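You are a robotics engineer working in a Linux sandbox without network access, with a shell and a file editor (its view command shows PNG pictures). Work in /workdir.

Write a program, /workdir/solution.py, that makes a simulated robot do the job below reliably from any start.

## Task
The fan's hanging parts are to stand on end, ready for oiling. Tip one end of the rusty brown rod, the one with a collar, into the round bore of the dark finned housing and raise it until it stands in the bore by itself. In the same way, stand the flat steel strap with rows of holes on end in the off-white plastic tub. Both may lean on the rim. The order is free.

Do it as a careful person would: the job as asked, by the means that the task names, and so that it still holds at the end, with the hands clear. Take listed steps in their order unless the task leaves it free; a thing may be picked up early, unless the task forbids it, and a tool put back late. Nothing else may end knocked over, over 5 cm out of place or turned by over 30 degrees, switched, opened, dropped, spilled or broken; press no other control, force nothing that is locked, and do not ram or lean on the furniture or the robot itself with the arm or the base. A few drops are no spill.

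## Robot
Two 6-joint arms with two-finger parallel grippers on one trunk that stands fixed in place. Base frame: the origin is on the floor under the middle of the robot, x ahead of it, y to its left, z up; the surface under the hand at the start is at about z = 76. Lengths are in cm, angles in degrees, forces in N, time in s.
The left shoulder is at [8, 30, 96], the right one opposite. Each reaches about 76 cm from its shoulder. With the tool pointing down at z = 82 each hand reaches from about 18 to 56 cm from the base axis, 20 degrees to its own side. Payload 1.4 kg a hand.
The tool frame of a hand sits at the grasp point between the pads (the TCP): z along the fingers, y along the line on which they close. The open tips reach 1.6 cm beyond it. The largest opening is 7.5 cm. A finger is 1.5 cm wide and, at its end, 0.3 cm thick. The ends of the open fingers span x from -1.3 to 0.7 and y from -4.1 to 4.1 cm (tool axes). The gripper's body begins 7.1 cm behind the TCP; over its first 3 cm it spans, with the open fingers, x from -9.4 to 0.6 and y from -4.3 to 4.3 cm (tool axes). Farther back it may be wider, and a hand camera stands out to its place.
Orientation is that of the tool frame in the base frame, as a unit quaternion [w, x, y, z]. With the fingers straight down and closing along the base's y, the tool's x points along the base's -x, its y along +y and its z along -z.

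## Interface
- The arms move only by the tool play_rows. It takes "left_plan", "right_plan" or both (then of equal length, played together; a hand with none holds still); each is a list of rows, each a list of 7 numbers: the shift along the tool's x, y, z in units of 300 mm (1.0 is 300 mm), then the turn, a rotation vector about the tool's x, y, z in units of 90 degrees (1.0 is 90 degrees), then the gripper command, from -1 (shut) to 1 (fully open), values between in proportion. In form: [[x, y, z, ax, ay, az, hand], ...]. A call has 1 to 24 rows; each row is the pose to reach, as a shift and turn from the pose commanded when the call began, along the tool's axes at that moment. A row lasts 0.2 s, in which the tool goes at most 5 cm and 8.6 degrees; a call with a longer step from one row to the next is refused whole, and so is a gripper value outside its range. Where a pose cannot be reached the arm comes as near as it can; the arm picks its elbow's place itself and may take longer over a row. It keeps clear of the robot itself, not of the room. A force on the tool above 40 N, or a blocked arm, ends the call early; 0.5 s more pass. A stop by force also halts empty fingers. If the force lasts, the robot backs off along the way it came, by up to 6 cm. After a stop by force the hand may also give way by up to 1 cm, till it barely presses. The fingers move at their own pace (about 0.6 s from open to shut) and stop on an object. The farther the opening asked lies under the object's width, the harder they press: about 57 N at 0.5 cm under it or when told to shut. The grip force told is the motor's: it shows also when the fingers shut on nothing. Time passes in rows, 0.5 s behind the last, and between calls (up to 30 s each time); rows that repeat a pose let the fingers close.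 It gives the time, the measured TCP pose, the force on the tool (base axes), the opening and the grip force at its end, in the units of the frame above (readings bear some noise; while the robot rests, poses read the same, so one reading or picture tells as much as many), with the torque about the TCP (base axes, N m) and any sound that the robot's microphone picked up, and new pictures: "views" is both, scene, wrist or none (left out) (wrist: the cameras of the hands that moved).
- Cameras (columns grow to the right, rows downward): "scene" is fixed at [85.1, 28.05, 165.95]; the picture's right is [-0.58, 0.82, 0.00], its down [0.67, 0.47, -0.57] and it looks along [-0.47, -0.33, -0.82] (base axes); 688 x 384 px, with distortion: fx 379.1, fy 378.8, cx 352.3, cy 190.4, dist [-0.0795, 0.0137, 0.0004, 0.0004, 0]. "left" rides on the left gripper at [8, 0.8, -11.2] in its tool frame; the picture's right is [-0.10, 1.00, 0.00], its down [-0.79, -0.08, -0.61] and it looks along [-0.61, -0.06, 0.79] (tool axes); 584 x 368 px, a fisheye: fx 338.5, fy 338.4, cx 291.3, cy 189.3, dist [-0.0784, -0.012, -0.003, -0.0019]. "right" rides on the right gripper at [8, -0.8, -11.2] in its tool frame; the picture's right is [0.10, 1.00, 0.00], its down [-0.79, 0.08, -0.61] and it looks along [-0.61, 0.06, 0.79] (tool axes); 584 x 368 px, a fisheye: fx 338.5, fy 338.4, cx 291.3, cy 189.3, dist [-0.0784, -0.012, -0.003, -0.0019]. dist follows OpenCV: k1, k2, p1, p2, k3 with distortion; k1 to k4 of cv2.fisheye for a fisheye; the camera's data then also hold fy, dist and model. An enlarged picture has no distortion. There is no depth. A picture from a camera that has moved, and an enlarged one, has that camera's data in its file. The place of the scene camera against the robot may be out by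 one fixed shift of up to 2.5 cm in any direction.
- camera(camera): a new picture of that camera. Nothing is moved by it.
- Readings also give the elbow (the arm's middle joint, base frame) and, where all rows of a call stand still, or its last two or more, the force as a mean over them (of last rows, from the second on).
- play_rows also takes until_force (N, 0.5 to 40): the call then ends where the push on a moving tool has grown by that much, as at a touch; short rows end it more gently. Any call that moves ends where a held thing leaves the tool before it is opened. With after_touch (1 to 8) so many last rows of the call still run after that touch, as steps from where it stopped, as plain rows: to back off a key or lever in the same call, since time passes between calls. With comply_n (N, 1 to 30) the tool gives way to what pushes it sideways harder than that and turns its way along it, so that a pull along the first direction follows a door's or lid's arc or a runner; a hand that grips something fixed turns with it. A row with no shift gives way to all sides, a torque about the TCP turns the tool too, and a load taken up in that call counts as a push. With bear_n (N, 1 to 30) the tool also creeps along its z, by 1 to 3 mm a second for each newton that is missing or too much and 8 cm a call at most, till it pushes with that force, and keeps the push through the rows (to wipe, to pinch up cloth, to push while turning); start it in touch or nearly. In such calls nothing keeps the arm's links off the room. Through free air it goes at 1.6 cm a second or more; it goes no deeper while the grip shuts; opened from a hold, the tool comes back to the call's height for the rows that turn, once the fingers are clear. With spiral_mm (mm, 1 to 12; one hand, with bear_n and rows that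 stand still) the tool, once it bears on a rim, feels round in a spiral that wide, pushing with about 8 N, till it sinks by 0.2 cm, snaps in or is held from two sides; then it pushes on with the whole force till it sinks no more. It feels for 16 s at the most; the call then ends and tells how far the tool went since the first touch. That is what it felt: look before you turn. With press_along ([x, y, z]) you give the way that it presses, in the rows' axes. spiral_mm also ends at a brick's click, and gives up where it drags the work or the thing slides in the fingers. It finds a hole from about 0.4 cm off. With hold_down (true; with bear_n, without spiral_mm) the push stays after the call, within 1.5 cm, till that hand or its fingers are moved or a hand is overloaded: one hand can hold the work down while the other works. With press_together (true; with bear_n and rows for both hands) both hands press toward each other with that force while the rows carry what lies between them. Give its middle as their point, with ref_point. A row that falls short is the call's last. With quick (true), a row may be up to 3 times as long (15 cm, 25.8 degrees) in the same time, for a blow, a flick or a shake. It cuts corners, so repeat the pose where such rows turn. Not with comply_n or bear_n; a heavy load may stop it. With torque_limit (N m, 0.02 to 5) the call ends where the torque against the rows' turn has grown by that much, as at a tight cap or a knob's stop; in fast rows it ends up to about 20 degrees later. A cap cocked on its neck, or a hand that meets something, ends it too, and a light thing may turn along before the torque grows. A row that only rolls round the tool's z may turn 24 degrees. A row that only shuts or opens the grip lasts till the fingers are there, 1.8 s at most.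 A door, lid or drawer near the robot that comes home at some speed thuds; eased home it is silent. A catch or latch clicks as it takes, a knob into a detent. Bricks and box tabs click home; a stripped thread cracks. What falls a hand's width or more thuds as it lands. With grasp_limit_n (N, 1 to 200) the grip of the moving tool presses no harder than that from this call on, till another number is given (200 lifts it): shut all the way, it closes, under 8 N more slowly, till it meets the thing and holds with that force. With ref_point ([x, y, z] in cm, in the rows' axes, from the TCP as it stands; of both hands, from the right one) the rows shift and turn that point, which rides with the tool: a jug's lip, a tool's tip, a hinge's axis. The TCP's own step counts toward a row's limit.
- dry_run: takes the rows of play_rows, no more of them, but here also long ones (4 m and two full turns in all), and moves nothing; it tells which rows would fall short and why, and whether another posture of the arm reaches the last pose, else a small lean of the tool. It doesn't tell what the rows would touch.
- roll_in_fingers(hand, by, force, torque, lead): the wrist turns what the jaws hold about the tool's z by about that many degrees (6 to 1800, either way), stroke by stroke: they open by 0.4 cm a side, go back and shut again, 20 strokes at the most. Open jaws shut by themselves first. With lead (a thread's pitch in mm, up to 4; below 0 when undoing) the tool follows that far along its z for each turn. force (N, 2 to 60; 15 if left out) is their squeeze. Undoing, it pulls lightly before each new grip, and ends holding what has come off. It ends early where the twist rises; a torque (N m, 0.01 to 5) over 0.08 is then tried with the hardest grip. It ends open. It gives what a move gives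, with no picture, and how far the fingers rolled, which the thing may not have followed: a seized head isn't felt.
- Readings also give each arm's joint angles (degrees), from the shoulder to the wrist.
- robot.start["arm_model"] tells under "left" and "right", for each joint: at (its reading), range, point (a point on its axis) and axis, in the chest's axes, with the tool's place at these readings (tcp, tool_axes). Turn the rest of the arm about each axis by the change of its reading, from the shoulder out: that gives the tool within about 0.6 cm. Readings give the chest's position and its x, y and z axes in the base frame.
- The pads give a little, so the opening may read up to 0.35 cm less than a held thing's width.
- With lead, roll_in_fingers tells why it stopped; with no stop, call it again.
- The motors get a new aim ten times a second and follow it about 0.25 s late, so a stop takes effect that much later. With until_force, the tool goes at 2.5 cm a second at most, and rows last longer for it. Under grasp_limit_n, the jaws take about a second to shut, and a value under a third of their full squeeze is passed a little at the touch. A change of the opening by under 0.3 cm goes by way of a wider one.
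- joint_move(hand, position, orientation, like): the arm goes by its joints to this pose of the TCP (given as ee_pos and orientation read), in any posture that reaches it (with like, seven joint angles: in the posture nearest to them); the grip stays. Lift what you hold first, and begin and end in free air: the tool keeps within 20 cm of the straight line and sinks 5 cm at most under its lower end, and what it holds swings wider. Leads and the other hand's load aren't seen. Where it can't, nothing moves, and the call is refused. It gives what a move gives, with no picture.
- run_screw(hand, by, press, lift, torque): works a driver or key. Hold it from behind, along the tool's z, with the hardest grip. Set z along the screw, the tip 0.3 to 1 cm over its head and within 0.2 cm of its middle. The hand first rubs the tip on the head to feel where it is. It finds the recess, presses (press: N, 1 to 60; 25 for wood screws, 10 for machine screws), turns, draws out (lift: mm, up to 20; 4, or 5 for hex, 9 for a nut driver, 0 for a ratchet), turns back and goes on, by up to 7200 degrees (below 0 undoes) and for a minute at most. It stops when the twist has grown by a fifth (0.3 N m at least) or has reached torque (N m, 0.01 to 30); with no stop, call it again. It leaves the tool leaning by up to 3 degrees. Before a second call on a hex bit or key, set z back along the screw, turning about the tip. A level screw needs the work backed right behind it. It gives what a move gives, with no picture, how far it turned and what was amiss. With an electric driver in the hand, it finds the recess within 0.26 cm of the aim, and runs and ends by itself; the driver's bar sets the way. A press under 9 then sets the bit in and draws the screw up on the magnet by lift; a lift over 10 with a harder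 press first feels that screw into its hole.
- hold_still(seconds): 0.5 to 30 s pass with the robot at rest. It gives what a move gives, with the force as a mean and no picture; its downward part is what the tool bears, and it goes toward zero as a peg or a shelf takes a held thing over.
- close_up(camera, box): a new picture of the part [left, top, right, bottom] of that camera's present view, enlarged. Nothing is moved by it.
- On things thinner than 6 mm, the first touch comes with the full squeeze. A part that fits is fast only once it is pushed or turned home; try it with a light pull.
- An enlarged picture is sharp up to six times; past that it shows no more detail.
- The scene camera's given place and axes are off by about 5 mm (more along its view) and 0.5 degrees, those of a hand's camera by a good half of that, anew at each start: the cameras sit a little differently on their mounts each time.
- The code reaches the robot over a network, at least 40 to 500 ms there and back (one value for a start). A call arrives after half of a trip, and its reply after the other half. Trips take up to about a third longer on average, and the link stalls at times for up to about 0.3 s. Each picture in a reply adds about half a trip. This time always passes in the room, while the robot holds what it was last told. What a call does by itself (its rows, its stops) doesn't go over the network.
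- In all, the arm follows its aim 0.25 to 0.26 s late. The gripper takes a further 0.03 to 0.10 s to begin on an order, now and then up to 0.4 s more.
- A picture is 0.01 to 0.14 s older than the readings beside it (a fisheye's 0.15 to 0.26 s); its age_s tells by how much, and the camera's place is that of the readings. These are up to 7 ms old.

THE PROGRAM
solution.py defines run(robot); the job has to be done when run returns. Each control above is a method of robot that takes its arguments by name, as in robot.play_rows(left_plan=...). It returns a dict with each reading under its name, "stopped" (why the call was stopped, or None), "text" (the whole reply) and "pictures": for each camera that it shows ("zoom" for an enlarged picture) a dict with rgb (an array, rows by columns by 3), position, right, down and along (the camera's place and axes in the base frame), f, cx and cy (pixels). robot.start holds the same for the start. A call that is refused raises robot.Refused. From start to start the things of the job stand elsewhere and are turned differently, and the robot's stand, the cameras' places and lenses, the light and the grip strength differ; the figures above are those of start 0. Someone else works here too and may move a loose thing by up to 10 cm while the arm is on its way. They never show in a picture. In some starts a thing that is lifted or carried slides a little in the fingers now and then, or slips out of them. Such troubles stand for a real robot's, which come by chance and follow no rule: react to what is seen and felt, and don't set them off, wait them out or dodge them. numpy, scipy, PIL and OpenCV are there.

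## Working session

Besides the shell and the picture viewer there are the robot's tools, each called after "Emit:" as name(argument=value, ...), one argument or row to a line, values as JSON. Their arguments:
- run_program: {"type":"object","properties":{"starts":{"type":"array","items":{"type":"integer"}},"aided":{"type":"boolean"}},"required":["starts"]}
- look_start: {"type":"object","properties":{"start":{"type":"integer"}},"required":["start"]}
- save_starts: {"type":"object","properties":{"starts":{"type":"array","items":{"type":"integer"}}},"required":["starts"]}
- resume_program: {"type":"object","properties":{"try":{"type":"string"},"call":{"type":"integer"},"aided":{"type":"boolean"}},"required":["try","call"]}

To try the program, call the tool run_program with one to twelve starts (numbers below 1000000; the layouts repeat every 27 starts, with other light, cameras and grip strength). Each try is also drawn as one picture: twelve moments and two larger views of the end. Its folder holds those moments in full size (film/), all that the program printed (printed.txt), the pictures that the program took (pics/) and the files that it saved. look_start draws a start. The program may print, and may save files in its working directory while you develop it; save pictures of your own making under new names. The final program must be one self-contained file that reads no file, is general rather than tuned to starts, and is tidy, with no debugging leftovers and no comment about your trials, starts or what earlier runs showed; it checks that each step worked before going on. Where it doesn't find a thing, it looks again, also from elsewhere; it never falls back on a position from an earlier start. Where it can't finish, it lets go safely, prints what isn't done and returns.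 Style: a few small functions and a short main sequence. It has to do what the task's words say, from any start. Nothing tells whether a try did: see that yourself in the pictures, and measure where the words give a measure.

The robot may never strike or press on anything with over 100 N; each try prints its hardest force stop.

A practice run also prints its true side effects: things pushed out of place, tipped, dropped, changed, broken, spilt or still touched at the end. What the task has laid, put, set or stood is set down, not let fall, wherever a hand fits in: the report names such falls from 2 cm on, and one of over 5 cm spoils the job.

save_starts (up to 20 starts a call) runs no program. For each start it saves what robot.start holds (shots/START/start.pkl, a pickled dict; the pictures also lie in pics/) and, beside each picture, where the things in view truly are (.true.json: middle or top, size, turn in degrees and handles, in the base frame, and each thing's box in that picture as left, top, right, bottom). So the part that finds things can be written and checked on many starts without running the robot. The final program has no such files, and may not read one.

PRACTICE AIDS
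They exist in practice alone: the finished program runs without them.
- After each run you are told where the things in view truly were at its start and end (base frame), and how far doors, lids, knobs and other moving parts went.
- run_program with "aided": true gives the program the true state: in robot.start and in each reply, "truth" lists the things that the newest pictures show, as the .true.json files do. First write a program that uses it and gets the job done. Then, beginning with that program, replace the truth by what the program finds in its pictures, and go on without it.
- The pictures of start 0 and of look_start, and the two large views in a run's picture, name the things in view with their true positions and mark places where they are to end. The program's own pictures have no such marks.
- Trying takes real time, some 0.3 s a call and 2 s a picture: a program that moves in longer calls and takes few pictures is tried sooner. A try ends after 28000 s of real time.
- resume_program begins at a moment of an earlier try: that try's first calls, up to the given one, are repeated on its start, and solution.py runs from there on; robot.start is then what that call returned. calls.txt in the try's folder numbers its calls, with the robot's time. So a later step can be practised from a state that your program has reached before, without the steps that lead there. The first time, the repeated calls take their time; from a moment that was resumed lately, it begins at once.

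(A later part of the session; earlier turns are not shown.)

```bash
cd /workdir; ./build.sh; cat src/p1_robot.py src/p6_job.py
```

```text
1418 solution.py
"""Stand the rod in the finned housing and the slotted strap in the plastic tub.

Lengths are in cm and angles in degrees; a pose is a 4x4 matrix in the robot's base frame.
"""
import itertools
from collections import Counter
from copy import copy
from dataclasses import dataclass, replace

import cv2
import numpy as np
from scipy import ndimage
from scipy.optimize import least_squares
from scipy.spatial import KDTree
from scipy.spatial.distance import cdist
from scipy.spatial.transform import Rotation

TABLE = 76.0


class Trouble(Exception):
    """A step did not go as planned."""


class Slip(Trouble):
    """A thing has left the fingers."""


# ---------------------------------------------------------------- geometry

inv = np.linalg.inv
norm = np.linalg.norm


def shift(x=0.0, y=0.0, z=0.0):
    offset = np.stack(np.broadcast_arrays(x, y, z), -1)
    pose = np.tile(np.eye(4), offset.shape[:-1] + (1, 1))
    pose[..., :3, 3] = offset
    return pose


def spin(axis, degrees):
    angle = np.radians(degrees)
    i, j = {"x": (1, 2), "y": (2, 0), "z": (0, 1)}[axis]
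    pose = np.tile(np.eye(4), np.shape(angle) + (1, 1))
    pose[..., i, i] = pose[..., j, j] = np.cos(angle)
    pose[..., j, i], pose[..., i, j] = np.sin(angle), -np.sin(angle)
    return pose


def to_pose(twist):
    """The pose that six numbers give: a shift and a rotation vector."""
    pose = shift(*twist.T[:3])
    pose[..., :3, :3] = Rotation.from_rotvec(twist[..., 3:], degrees=True).as_matrix()
    return pose


def to_twist(pose):
    return np.r_[pose[:3, 3], Rotation.from_matrix(pose[:3, :3]).as_rotvec(degrees=True)]


def origin(pose):
    return pose[..., :3, 3]


def apply(pose, points):
    return points @ np.swapaxes(pose[..., :3, :3], -1, -2) + pose[..., None, :3, 3]


def grid(*axes):
    return np.stack(np.meshgrid(*axes, indexing="ij"), -1)


def box(xs, ys, zs, count=2):
    return grid(*(np.linspace(*span, count) for span in (xs, ys, zs))).reshape(-1, 3)


def circle(radius, count):
    angle = np.arange(count) * 2 * np.pi / count
    return radius * np.c_[np.cos(angle), np.sin(angle), 0 * angle]


# ---------------------------------------------------------------- the robot's build

SIDE = {"left": 1, "right": -1}
UPPER_ARM, FOREARM, WRIST_LINK, KINK = 26.4, 25.2, 7.4, 13.77
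WRIST = np.array([-4.37, 0.0, -16.64])
WRIST_MOTOR = shift(x=-6)
JOINT_LOW = np.array([-140, -88, 13.8, -88, -88, -118])
JOINT_HIGH = np.array([140, 118, 175, 88, 88, 118])
GIVE = np.array([0, 0.06, 0.07, 0.51, 0.57, 0.57])      # how far 1 kg on a lever of 1 cm bends each joint
PLINTH = np.array([[-10, 16], [-44.5, 44.5], [80, 86]])
COLUMN = np.array([[-2.5, 2.5], [-2.5, 2.5], [86, 150]])
SHOULDERS = [np.array([[2, 10], [y - 4, y + 4], [86, 100]]) for y in (30, -30)]
FINGERTIP = np.array([-0.3, 0.0, 1.6])
OPEN = 7.5


def arm_base(hand):
    return np.array([6.0, 30.0 * SIDE[hand], 96.0])


def links(hand, q):
    """Poses of shoulder, elbow, forearm's end, wrist and tool at the joint angles q."""
    q = np.moveaxis(np.asarray(q, float), -1, 0)
    shoulder = shift(*arm_base(hand)) @ spin("z", q[0]) @ shift(x=2) @ spin("y", q[1])
    elbow = shoulder @ shift(z=UPPER_ARM) @ spin("y", q[2] - KINK)
    forearm = elbow @ shift(z=FOREARM) @ spin("y", q[3] + KINK)
    wrist = forearm @ shift(z=WRIST_LINK)
    tool = wrist @ spin("x", -q[4]) @ spin("z", -q[5]) @ shift(*-WRIST)
    return shoulder, elbow, forearm, wrist, tool


def forward(hand, q):
    return links(hand, q)[-1]


def inverse(hand, tool):
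    """Joint angles for a tool pose, and the room (about cm) left to the arm's limits."""
    x, y, z = np.moveaxis(origin(tool @ shift(*WRIST)) - arm_base(hand), -1, 0)
    yaw = np.degrees(np.arctan2(y, x))
    turned = spin("z", -yaw) @ tool
    side = np.degrees(np.arcsin(np.clip(turned[..., 1, 2], -1, 1)))
    pitch = (np.degrees(np.arctan2(turned[..., 0, 2], turned[..., 2, 2])) + 45) % 360 - 45
    roll = np.degrees(np.arctan2(-turned[..., 1, 0], turned[..., 1, 1]))
    out = np.hypot(x, y) - 2 - WRIST_LINK * np.sin(np.radians(pitch))
    up = z - WRIST_LINK * np.cos(np.radians(pitch))
    span = np.hypot(out, up)
    bend = np.arccos(np.clip((span**2 - UPPER_ARM**2 - FOREARM**2) / (2 * UPPER_ARM * FOREARM), -1, 1))
    shoulder = np.degrees(np.arctan2(out, up) - np.arctan2(FOREARM * np.sin(bend), UPPER_ARM + FOREARM * np.cos(bend)))
    elbow = np.degrees(bend) + KINK
    q = np.stack([yaw, shoulder, elbow, pitch - shoulder - elbow, side, roll], -1)
    to_limits = np.minimum(q - JOINT_LOW, JOINT_HIGH - q).min(-1)
    return q, np.min([UPPER_ARM + FOREARM - span, to_limits / 4, np.hypot(x, y) / 2 - 4], 0)


def within_reach(hand, tool):
    return forward(hand, inverse(hand, tool)[0].clip(JOINT_LOW + (0, 0, 4, 0, 0, 0), JOINT_HIGH))


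def sag(hand, q, load):
    """By how much the weight of a held thing bends each joint."""
    if load is None:
        return 0 * q
    heights = (forward(hand, q[..., None, :] + np.eye(7, 6, -1)) @ inv(load.tool))[..., 2, 3]
    return load.thing.mass * GIVE * np.degrees(heights[..., :1] - heights[..., 1:])


def hand_parts(width):
    """The fingers, body, motor, camera and camera stalk as convex point sets in the tool frame."""
    parts = []
    for side in (1, -1):
        tip = box((-1.2, 0.6), (side * width / 2, side * (width / 2 + 0.4)), (1.6, 1.6))
        root = box((-9.4, 0.6), (side * width / 2, side * (width / 2 + 2.7)), (-7.1, -7.1))
        parts.append(np.concatenate([tip + (root - tip) * share for share in np.linspace(0, 1, 4)]))
    return parts + [box((-9.4, 0.6), (-4.4, 4.4), (-10.1, -7.1), 3), box((-7.9, -0.9), (-3.5, 3.5), (-20, -10), 3),
                    box((7.4, 11.2), (-2.5, 2.5), (-14.8, -11.2)), box((0, 7.4), (-1, 1), (-14.5, -12.5))]


def arm_parts(hand, q, width):
    """The whole arm as convex point sets in the base frame."""
    *joints, tool = links(hand, q)
    joints = [arm_base(hand) - (0, 0, 6)] + [origin(joint) for joint in (*joints, joints[-1] @ WRIST_MOTOR)]
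    ball = np.concatenate([apply(spin("y", turn), circle(5, 8)) for turn in (0, 45, 90, 135)])
    limbs = [(np.linspace(a, b, 4)[:, None] + ball).reshape(-1, 3) for a, b in zip(joints, joints[1:])]
    return limbs + [apply(tool, part) for part in hand_parts(width)]


# ---------------------------------------------------------------- moving an arm

class Arm:
    """One arm. Goals are true poses: the sag and the joint errors that the cameras reveal are allowed for."""

    def __init__(self, robot, hand):
        self.robot, self.hand, self.reply = robot, hand, robot.start
        self.aim = self.reading()
        self.opening = OPEN
        self.error = np.zeros(6)
        self.load = None

    def read(self, name):
        return self.reply[f"{self.hand}_{name}"]

    def reading(self):
        pose = shift(*self.read("ee_pos"))
        pose[:3, :3] = Rotation.from_quat(np.roll(self.read("orientation"), -1)).as_matrix()
        return pose

    def angles(self):
        return inverse(self.hand, self.reading())[0]

    def pose(self):
        return forward(self.hand, self.angles() + self.error)

    def holding(self):
        return self.load is not None and -0.6 < self.read("gripper_width") - 2 * self.load.thing.half_width < 1.4

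    def play(self, path, pace=(4.7, 8.3)):
        """Command poses one after the other, at most so many cm and degrees a row. Returns whether all were allowed."""
        poses, path = [], within_reach(self.hand, np.array(path))
        for start, end in zip([self.aim, *path], path):
            twist = to_twist(inv(start) @ end)
            count = int(max(norm(twist.reshape(2, 3), axis=1) / pace)) + 1
            poses += [start @ to_pose(twist * n / count) for n in range(1, count + 1)]
        # Rows that end with the arm far under their aim count as blocked, so there it goes by its joints instead.
        rows = max((n for n, pose in enumerate(poses[:24], 1) if self.droop(pose) < 3.8), default=0)
        part, rest = poses[:rows or 4], poses[rows or 4:]
        if rows or not self.joint_move(part[-1]):
            self.play_rows(part, self.opening)
        allowed = self.went_well()
        return (not rest or self.play(rest, pace)) and allowed

    def droop(self, pose):
        q = inverse(self.hand, pose)[0]
        return pose[2, 3] - forward(self.hand, q + sag(self.hand, q, self.load))[2, 3]

    def play_rows(self, poses, openings):
        twists = [to_twist(inv(self.aim) @ pose) / np.repeat([30, 90], 3) for pose in poses]
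        rows = np.c_[twists, 2 * np.broadcast_to(openings, len(poses)) / OPEN - 1]
        self.reply, self.aim = self.robot.play_rows(**{self.hand + "_plan": rows.tolist()}), poses[-1]

    def joint_move(self, pose):
        place, turn = origin(pose).tolist(), np.roll(Rotation.from_matrix(pose[:3, :3]).as_quat(), 1).tolist()
        try:
            self.reply = self.robot.joint_move(hand=self.hand, position=place, orientation=turn, like=self.read("joint angles"))
        except self.robot.Refused:
            return False
        self.aim = pose
        return True

    def went_well(self):
        """Whether the last call ran as asked. If not, the commanded pose is stated anew, so that the arm stays where it is."""
        stopped = self.reply["stopped"]
        if not stopped and "short by" not in self.reply["text"]:
            return True
        self.restate()
        if stopped:
            raise (Slip if "left the tool" in stopped else Trouble)(stopped)
        return False

    def restate(self):
        self.aim = within_reach(self.hand, forward(self.hand, self.angles() - self.holding() * sag(self.hand, self.angles(), self.load)))
        self.joint_move(self.aim)

    def grip(self, opening):
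        """Open the fingers, or shut them gently."""
        self.opening = min(opening, OPEN)
        self.play_rows([self.aim] * 13, np.maximum(self.read("gripper_width") - 0.6 * np.arange(1, 14), self.opening))
        self.went_well()

    def relax(self, share=1.0):
        """Take back that share of the push on what the hand touches."""
        self.play([self.aim @ to_pose(share * to_twist(inv(self.aim) @ self.reading()))])

    def miss(self, goal):
        """How many cm and degrees the hand is from the goal."""
        return norm(to_twist(inv(self.pose()) @ goal).reshape(2, 3), axis=1)

    def move(self, goal):
        """Go straight by what the joints lack to the goal."""
        lack = inverse(self.hand, goal)[0] - self.angles() - self.error
        return self.play([forward(self.hand, inverse(self.hand, self.aim)[0] + lack)], pace=(1.5, 4))

    def settle(self, goal):
        """Move until the soft joints have really brought the hand to the goal."""
        for _ in range(6):
            if all(self.miss(goal) < (0.3, 1)):
                return
            self.move(goal)
        if any(self.miss(goal) > (2, 6)):
            raise Trouble(f"the {self.hand} hand does not get to its goal")

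    def swing(self, stations):
        """Go by the joints through the stations, easing in and out."""
        knots = np.r_[[inverse(self.hand, self.aim)[0]], stations - self.error - sag(self.hand, stations, self.load)]
        poses = forward(self.hand, np.concatenate([np.linspace(a, b, 400) for a, b in zip(knots, knots[1:])]))
        steps = inv(poses[:-1]) @ poses[1:]
        turns = np.degrees(Rotation.from_matrix(steps[:, :3, :3]).magnitude())
        rows = np.cumsum(np.maximum(norm(origin(steps), axis=1) / 4, turns / 7)) * (1.5 if self.load else 1)
        ends = np.linspace(0, 1, int(1.25 * rows[-1]) + 3)[1:]
        ends = (ends - 0.2 * np.sin(2 * np.pi * ends) / (2 * np.pi)) * rows[-1]
        self.play([*poses[1:][np.searchsorted(rows, ends[:-1])], poses[-1], poses[-1]])

    def sink(self, pose_at, height, up=(0, 0, 1), deepest=-6):
        """Follow poses of falling height, which should meet a floor at 0, until the hand is borne up. Returns the height."""
        for _ in range(40):
            borne = origin(self.reading() - self.aim) @ up
            if borne > 1.6 or norm(self.read("contact_force")) > 20 or height < deepest:
                break
            lower = height - np.clip(max(height, -borne) / 3, 0.5, 3)
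            goal = pose_at(lower)
            allowed = self.move(goal)
            height = lower + (height - lower) * (origin(self.pose() - goal) @ up) / (origin(pose_at(height) - goal) @ up)
            if any(self.miss(pose_at(height)) > (3, 8)):
                raise Trouble(f"the {self.hand} hand was pushed aside")
            if not allowed:
                break
        return height


# ---------------------------------------------------------------- looking

LOOKOUTS = ((-5, 0), (-50, 0), (-15, -110), (5, 110), (40, 0))
PARKED = 85


def go(world, arm, tool):
    """Swing to a tool pose through free air; the other arm gets out of the way first."""
    park(world, world.arms["left" if arm.hand == "right" else "right"])
    arm.swing(route(world, arm, inverse(arm.hand, tool)[0]))


def park(world, arm):
    if np.abs(arm.angles() - lookout(arm.hand, PARKED)).max() > 10:
        arm.swing(route(world, arm, lookout(arm.hand, PARKED)))


def raise_hands(world):
    for arm in world.arms.values():
        arm.move(shift(z=10) @ arm.pose())


def locate(world, views, thing):
    """A thing's pose anywhere on the bench, or None."""
    clear = world.past_vessels(views, thing)
    fit, pose = find(clear, thing, shift(z=thing.z), WORKSPACE, lambda points: -1.0 * (lookup(world.off_bench, points) > 14))
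    found = fit > thing.least_fit
    if thing in VESSEL and fit < 0.7:
        lying = shown(clear, thing, pose[None])[0] + 0.2 if found else 0
        stood = standing(views, thing, world.places[VESSEL[thing]]) if VESSEL[thing] in world.places else 0
        better, fallen = find_fallen(views, thing, lambda points: (lookup(world.off_bench, points) < 14) & (world.room(points)[0] > -1))
        heights = apply(fallen, spine(thing))[:, 2] - thing.z
        credible = heights.min() > -2 and (heights.max() > 2 or not found) and not world.in_vessel(thing, fallen)
        if credible and better > max(0.25, lying, stood):
            found, pose = True, fallen
    if found:
        return collar_first(views, pose) if thing is ROD else pose


def survey(world, turn):
    """Look over the bench with all cameras, find the job's things and chart the rest."""
    views = []
    for arm in world.arms.values():
        for q in [lookout(arm.hand, outward + turn, roll) for outward, roll in LOOKOUTS] + [lookout(arm.hand, PARKED)]:
            if arm_room(world, arm.hand, q, OPEN, (), True)[0] > 4:
                arm.opening = SHUT
                go(world, arm, forward(arm.hand, q))
                views.append(world.snap(arm.hand))
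    views += world.tiles()
    world.views, world.matches = [], []
    world.register(views, rough=True)
    world.outline_bench()
    lying = [thing for thing in VESSEL if thing not in world.stood]
    for wanted in [VESSEL[thing] for thing in lying] + lying:
        world.places.pop(wanted, None)
        pose = locate(world, views, wanted)
        if pose is not None:
            world.places[wanted] = pose
    world.chart(views)


def look_again(world, thing, arm=None):
    """Look for a thing near its known place with the scene camera, and the arm's. Returns how far it has moved, or None."""
    known = world.places[thing]
    views = world.zoom_on(known, thing.half_length + 17)
    if arm:
        views.append(world.snap(arm.hand))
        world.register(views)
    if propped(thing, known):
        return 0
    views = world.past_vessels(views, thing)
    for first in range(len(views)):     # at last the hand's view alone, since anything may hide the thing from the scene camera
        fit, pose = find(views[first:], thing, known, square(12), nearness(known, 0.006))
        moved = apart(thing, pose, known)
        if fit > thing.least_fit * (0.7 if moved < 2.5 and arm else 1):
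            world.places[thing] = pose
            return moved


def look_at_load(world, arm):
    """Learn from the hand's camera how the load now sits in the fingers. Returns how far it has swung since the last look."""
    check_hold(arm)
    load, known = arm.load, arm.load.swing
    if not load.aslant:
        swing = known + swung(world.snap(arm.hand), load.thing, arm.reading() @ inv(load.tool) @ shift(x=-load.offset))
        load.swing = swing * np.clip((swing - 4) / 10, 0, 1)    # small readings are mostly noise
    return abs(load.swing - known)


def standing(views, thing, place):
    """How well the views show the thing on end in its vessel, whichever way it leans."""
    vessel = VESSEL[thing]
    leaning, tilt = grid(range(0, 360, 10), np.linspace(0, np.degrees(np.arctan2(2 * vessel.play, vessel.depth)), 12)).reshape(-1, 2).T
    return refine(views, thing, Stand(thing, leaning, leaning, tilt, tilt).pose(place, 0), vessel.depth - 1)[0]


def check_standing(world, thing):
    """See that the thing stands in its vessel; where the scene camera leaves doubt, a hand's looks from up to three sides."""
    place, bearings, views = world.places[VESSEL[thing]], [], []
    arm = world.arms["left" if place[1, 3] > 0 else "right"]
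    world.stood.discard(thing)
    while not any(standing([view], thing, place) > 0.35 for view in views + world.zoom_on(place, 22)):
        if len(bearings) == 3:
            raise Trouble(f"the {thing.name} is not seen standing in the {VESSEL[thing].name}")
        tool, bearing = vantage(world, arm, origin(place), bearings)
        bearings.append(bearing)
        arm.opening = SHUT
        go(world, arm, tool)
        views = [world.snap(arm.hand)]
        world.register(views)
    world.stood.add(thing)


# ---------------------------------------------------------------- handling

def check_hold(arm):
    if not arm.holding():
        raise Slip(f"the {arm.hand} hand does not hold the {arm.load.thing.name}")


def approach(world, arm, grasp):
    """Bring the fingers close over a lying thing. False if it is no longer where the grasp was planned."""
    thing, arm.opening = grasp.thing, grasp.opening
    go(world, arm, grasp_pose(world, grasp) @ shift(z=-HOVER))
    for height in (HOVER, HOVER / 2):
        arm.settle(grasp_pose(world, grasp) @ shift(z=-height))
        moved = look_again(world, thing, arm)
        if moved is None:
            raise Trouble(f"the {thing.name} is no longer seen")
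        if moved > 2.5:
            return False
    arm.settle(grasp_pose(world, grasp) @ shift(z=-HOVER / 2))
    return True


def nudge(world, arm, grasp, spot):
    """Push a thing by its end along the bench."""
    start, touching = world.places[grasp.thing], replace(grasp, flat=shift(x=2.2) @ grasp.flat)
    arm.settle(grasp.on(start))
    for place in between(start, spot, np.linspace(0, 1, 7)):
        arm.move(touching.on(place))
    arm.move(shift(z=HOVER) @ grasp.on(spot))
    world.places[grasp.thing] = spot


def touch(world, arm, grasp):
    """Lower the fingers until they bear lightly on the bench or the thing. Returns how far short of the plan that is."""
    thing = grasp.thing
    tool, place = grasp_pose(world, grasp), world.places[thing]
    height = arm.sink(lambda height: tool @ shift(z=-height), HOVER / 2, place[:3, 2], -0.7 if propped(thing, place) else -6)
    if height > 1.5:
        raise Trouble(f"the fingers met something over the {thing.name}")
    bearing = 7 if thing is ROD else 12
    arm.relax(1 - bearing / max(arm.read("contact_force")[2], bearing))
    return height


def pick(world, arm, grasp):
    short = touch(world, arm, grasp) * propped(grasp.thing, world.places[grasp.thing])
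    arm.grip(0)
    arm.load = replace(grasp, flat=grasp.flat @ shift(z=-short))
    check_hold(arm)


def lift(world, arm):
    """Raise the load until all of it is clear of the bench and the vessels."""
    for _ in range(3):
        if world.room(outline(arm.load, arm.pose()), [arm.load.thing], True)[0].min() > 3.5:
            return
        arm.move(shift(z=HOVER + 1) @ arm.pose())
        look_at_load(world, arm)


def release(arm, width, back):
    arm.relax()
    arm.load = None
    arm.grip(width)
    arm.move(arm.pose() @ shift(z=-back))


def slide(world, arm, grasp, spot):
    """Draw a thing along the bench, gripped or under the fingertips."""
    start = world.places[grasp.thing]
    (touch if grasp.pushing else pick)(world, arm, grasp)
    level = shift(z=arm.pose()[2, 3] + (0 if grasp.pushing else 0.4) - grasp.on(start)[2, 3])
    for place in between(start, spot, np.linspace(0, 1, int(apart(grasp.thing, start, spot) / 2) + 2)):
        arm.move(level @ grasp.on(place))
    release(arm, grasp.opening, HOVER)
    world.places[grasp.thing] = spot


def put_down(world, arm, spot):
    """Carry the load to the spot and lay it on the bench; an end that hangs low touches first and is pushed back up."""
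    load, tool = arm.load, arm.load.on(spot)
    height = HOVER + load.thing.z - outline(load, tool)[:, 2].min()
    go(world, arm, shift(z=height) @ tool)
    arm.settle(shift(z=height) @ tool)
    check_hold(arm)
    height = arm.sink(lambda height: shift(z=height) @ tool, height)
    if height > 1.2:
        arm.grip(2 * load.thing.half_width - 0.1)
        arm.relax()
        arm.sink(lambda height: shift(z=height) @ tool, arm.pose()[2, 3] - tool[2, 3])
    release(arm, load.opening, HOVER)
    world.places[load.thing] = spot


def hover(world, arm):
    """Bring the load's foot over the vessel, looking until neither has moved. Returns the way in."""
    vessel, glanced = VESSEL[arm.load.thing], False
    for _ in range(5):
        cost, stand = best_stand(world, arm.load)
        if cost >= IMPOSSIBLE:
            break
        go(world, arm, stand.pose(world.places[vessel], vessel.depth + 6) @ arm.load.tool)
        moved, turned = look_again(world, vessel), look_at_load(world, arm)
        if moved is None and not glanced:
            go(world, arm, vantage(world, arm, origin(world.places[vessel]))[0])
            glanced = True
            if look_again(world, vessel, arm) is None:
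                raise Trouble(f"the {vessel.name} is no longer seen")
        elif (moved or 0) < 2.5 and turned < 7:
            return stand
    raise Trouble(f"the {arm.load.thing.name} is not brought over the {vessel.name}")


def insert(world, arm):
    """Tip the load's foot into its vessel, raise it while it goes down to the floor, and let go."""
    thing, stand = arm.load.thing, hover(world, arm)
    vessel = VESSEL[thing]
    top = vessel.depth + 5

    def tool_at(height):
        return stand.pose(world.places[vessel], height) @ arm.load.tool

    arm.settle(tool_at(top))
    check_hold(arm)
    if arm.sink(tool_at, top) > vessel.depth - 3.5:
        raise Trouble(f"the {thing.name} does not go into the {vessel.name}")
    leave_standing(world, arm)


def leave_standing(world, arm):
    check_hold(arm)
    world.places.pop(arm.load.thing, None)
    release(arm, 2 * arm.load.thing.half_width + 2.4, 12)


def set_down(world, arm):
    """Be rid of a raised load: in its vessel if it is well inside, or else on the bench."""
    tool = arm.pose()
    if world.in_vessel(arm.load.thing, tool @ inv(arm.load.tool)):
        arm.sink(lambda height: shift(z=height - 10) @ tool, 10)
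        leave_standing(world, arm)
    else:
        lift(world, arm)
        put_down(world, arm, resting_place(world, arm.load))


def let_go(world, arm):
    """After trouble: set down what the hand has raised, open the fingers and draw clear."""
    for _ in range(3):
        try:
            if arm.holding() and arm.pose()[2, 3] > TABLE + 4:
                set_down(world, arm)
            elif arm.load or arm.pose()[2, 3] < TABLE + HOVER:
                release(arm, max(arm.read("gripper_width"), 5), HOVER)
            return
        except Exception as trouble:
            print(trouble)


# ---------------------------------------------------------------- the job

def handle(world, arm, grasp, spot):
    """Take a thing to the spot, or with none into its vessel; leave it if a closer look calls for a new plan."""
    to_be_lifted = not slides(world, grasp)
    if not approach(world, arm, grasp) or (to_be_lifted and slides(world, grasp)):
        return
    if grasp.pushing and grasp.thing is ROD:
        return nudge(world, arm, grasp, spot)
    if slides(world, grasp):
        return slide(world, arm, grasp, spot)
    pick(world, arm, grasp)
    lift(world, arm)
    if spot is None:
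        insert(world, arm)
    else:
        put_down(world, arm, spot)


def stand_up(world, thing):
    """Move a lying thing about until one hand can take it to its vessel, and stand it there."""
    if VESSEL[thing] not in world.places:
        raise Trouble(f"the {VESSEL[thing].name} is not found")
    for _ in range(7):
        if thing not in world.places:
            return check_standing(world, thing)
        grasp, spot = plan(world, thing)
        arm = world.arms[grasp.hand]
        try:
            handle(world, arm, grasp, spot)
        except Trouble as trouble:
            world.setbacks[thing, grasp.hand, grasp.turned, grasp.offset] += 0.5 if isinstance(trouble, Slip) else 3
            raise
    raise Trouble(f"the {thing.name} could not be brought within reach")


def attempt(world, step, *arguments):
    """Whether a step went through; if not, for whatever reason, the hands let go safely."""
    try:
        step(world, *arguments)
        return True
    except Exception as trouble:
        print(trouble)
        world.patience -= 0.4 if isinstance(trouble, Slip) else 1
        for arm in world.arms.values():
            let_go(world, arm)
        return False


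def run(robot):
    world, surveyed = World(robot), False
    attempt(world, raise_hands)
    turns = itertools.cycle((0, 12, -12, 6, -6))
    while world.patience > 0 and world.stood != set(VESSEL):
        for thing in [thing for thing in VESSEL if thing not in world.stood]:
            surveyed = (surveyed or attempt(world, survey, next(turns))) and attempt(world, stand_up, thing)
        if world.stood == set(VESSEL):
            surveyed = all(attempt(world, check_standing, thing) for thing in VESSEL)
    for arm in world.arms.values():
        attempt(world, park, arm)
    for thing, vessel in VESSEL.items():
        print(f"{'Done' if thing in world.stood else 'NOT done'}: the {thing.name} in the {vessel.name}.")
```

```bash
cd /workdir; sed -n 148,160p runs/061_start212/calls.txt | cut -c1-700; cat win.sh; ./win.sh 061_start212 150 158 | cut -c1-300; ls runs/061_start212 runs/061_start212/film
```

```text
148 247.0 s play_rows
149 247.9 s play_rows
150 248.7 s play_rows
151 249.6 s play_rows
152 250.4 s play_rows
153 252.7 s play_rows
154 253.6 s joint_move
155 254.4 s play_rows
156 257.9 s play_rows
157 259.8 s play_rows
158 264.7 s play_rows
159 264.8 s camera
160 268.2 s play_rows
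#!/bin/bash
# win.sh RUN_startN FROM TO
awk -v a=$2 -v b=$3 '$1>=a && $1<=b' /workdir/runs/$1/log.txt | sed -E 's/^ *([0-9]+) +[0-9]+s +/\1 /; s/  +/ /g; s/\[ /[/g' | cut -c1-200
151 trace 3.7/0.4/2 3.0/0.3/2 2.5/0.3/4 2.2/0.5/5 2.2/1.0/6 2.2/1.4/9 2.2/1.9/15
151 sink -> 0.4 l w 5.37 g 0 F [0.8 -3.1 14.2] lag [0.2 -0.6 1.9] 
153 STOPPED play_rows stopped in row 6 (left hand): the force on the tool passed its limit a [(2.24, 57.0), (0.47, 0.1)] []
154 PRINT stopped in row 6 (left hand): the force on the tool passed its limit at 40 N (the readings are from after the stop); the commanded pose is now the measured one
157 released
runs/061_start212:
calls.txt
film
film.png
held210.pkl
held217.pkl
held79.pkl
held81.pkl
held85.pkl
log.txt
pics
printed.txt
snap119.pkl
snap189.pkl
snap208.pkl
snap35.pkl
snap77.pkl
solution.py
world1.pkl
world2.pkl

runs/061_start212/film:
00_0s.png
01_25s.png
02_50s.png
03_69s.png
04_107s.png
05_130s.png
06_164s.png
07_195s.png
08_244s.png
09_288s.png
10_362s.png
11_411s.png
```

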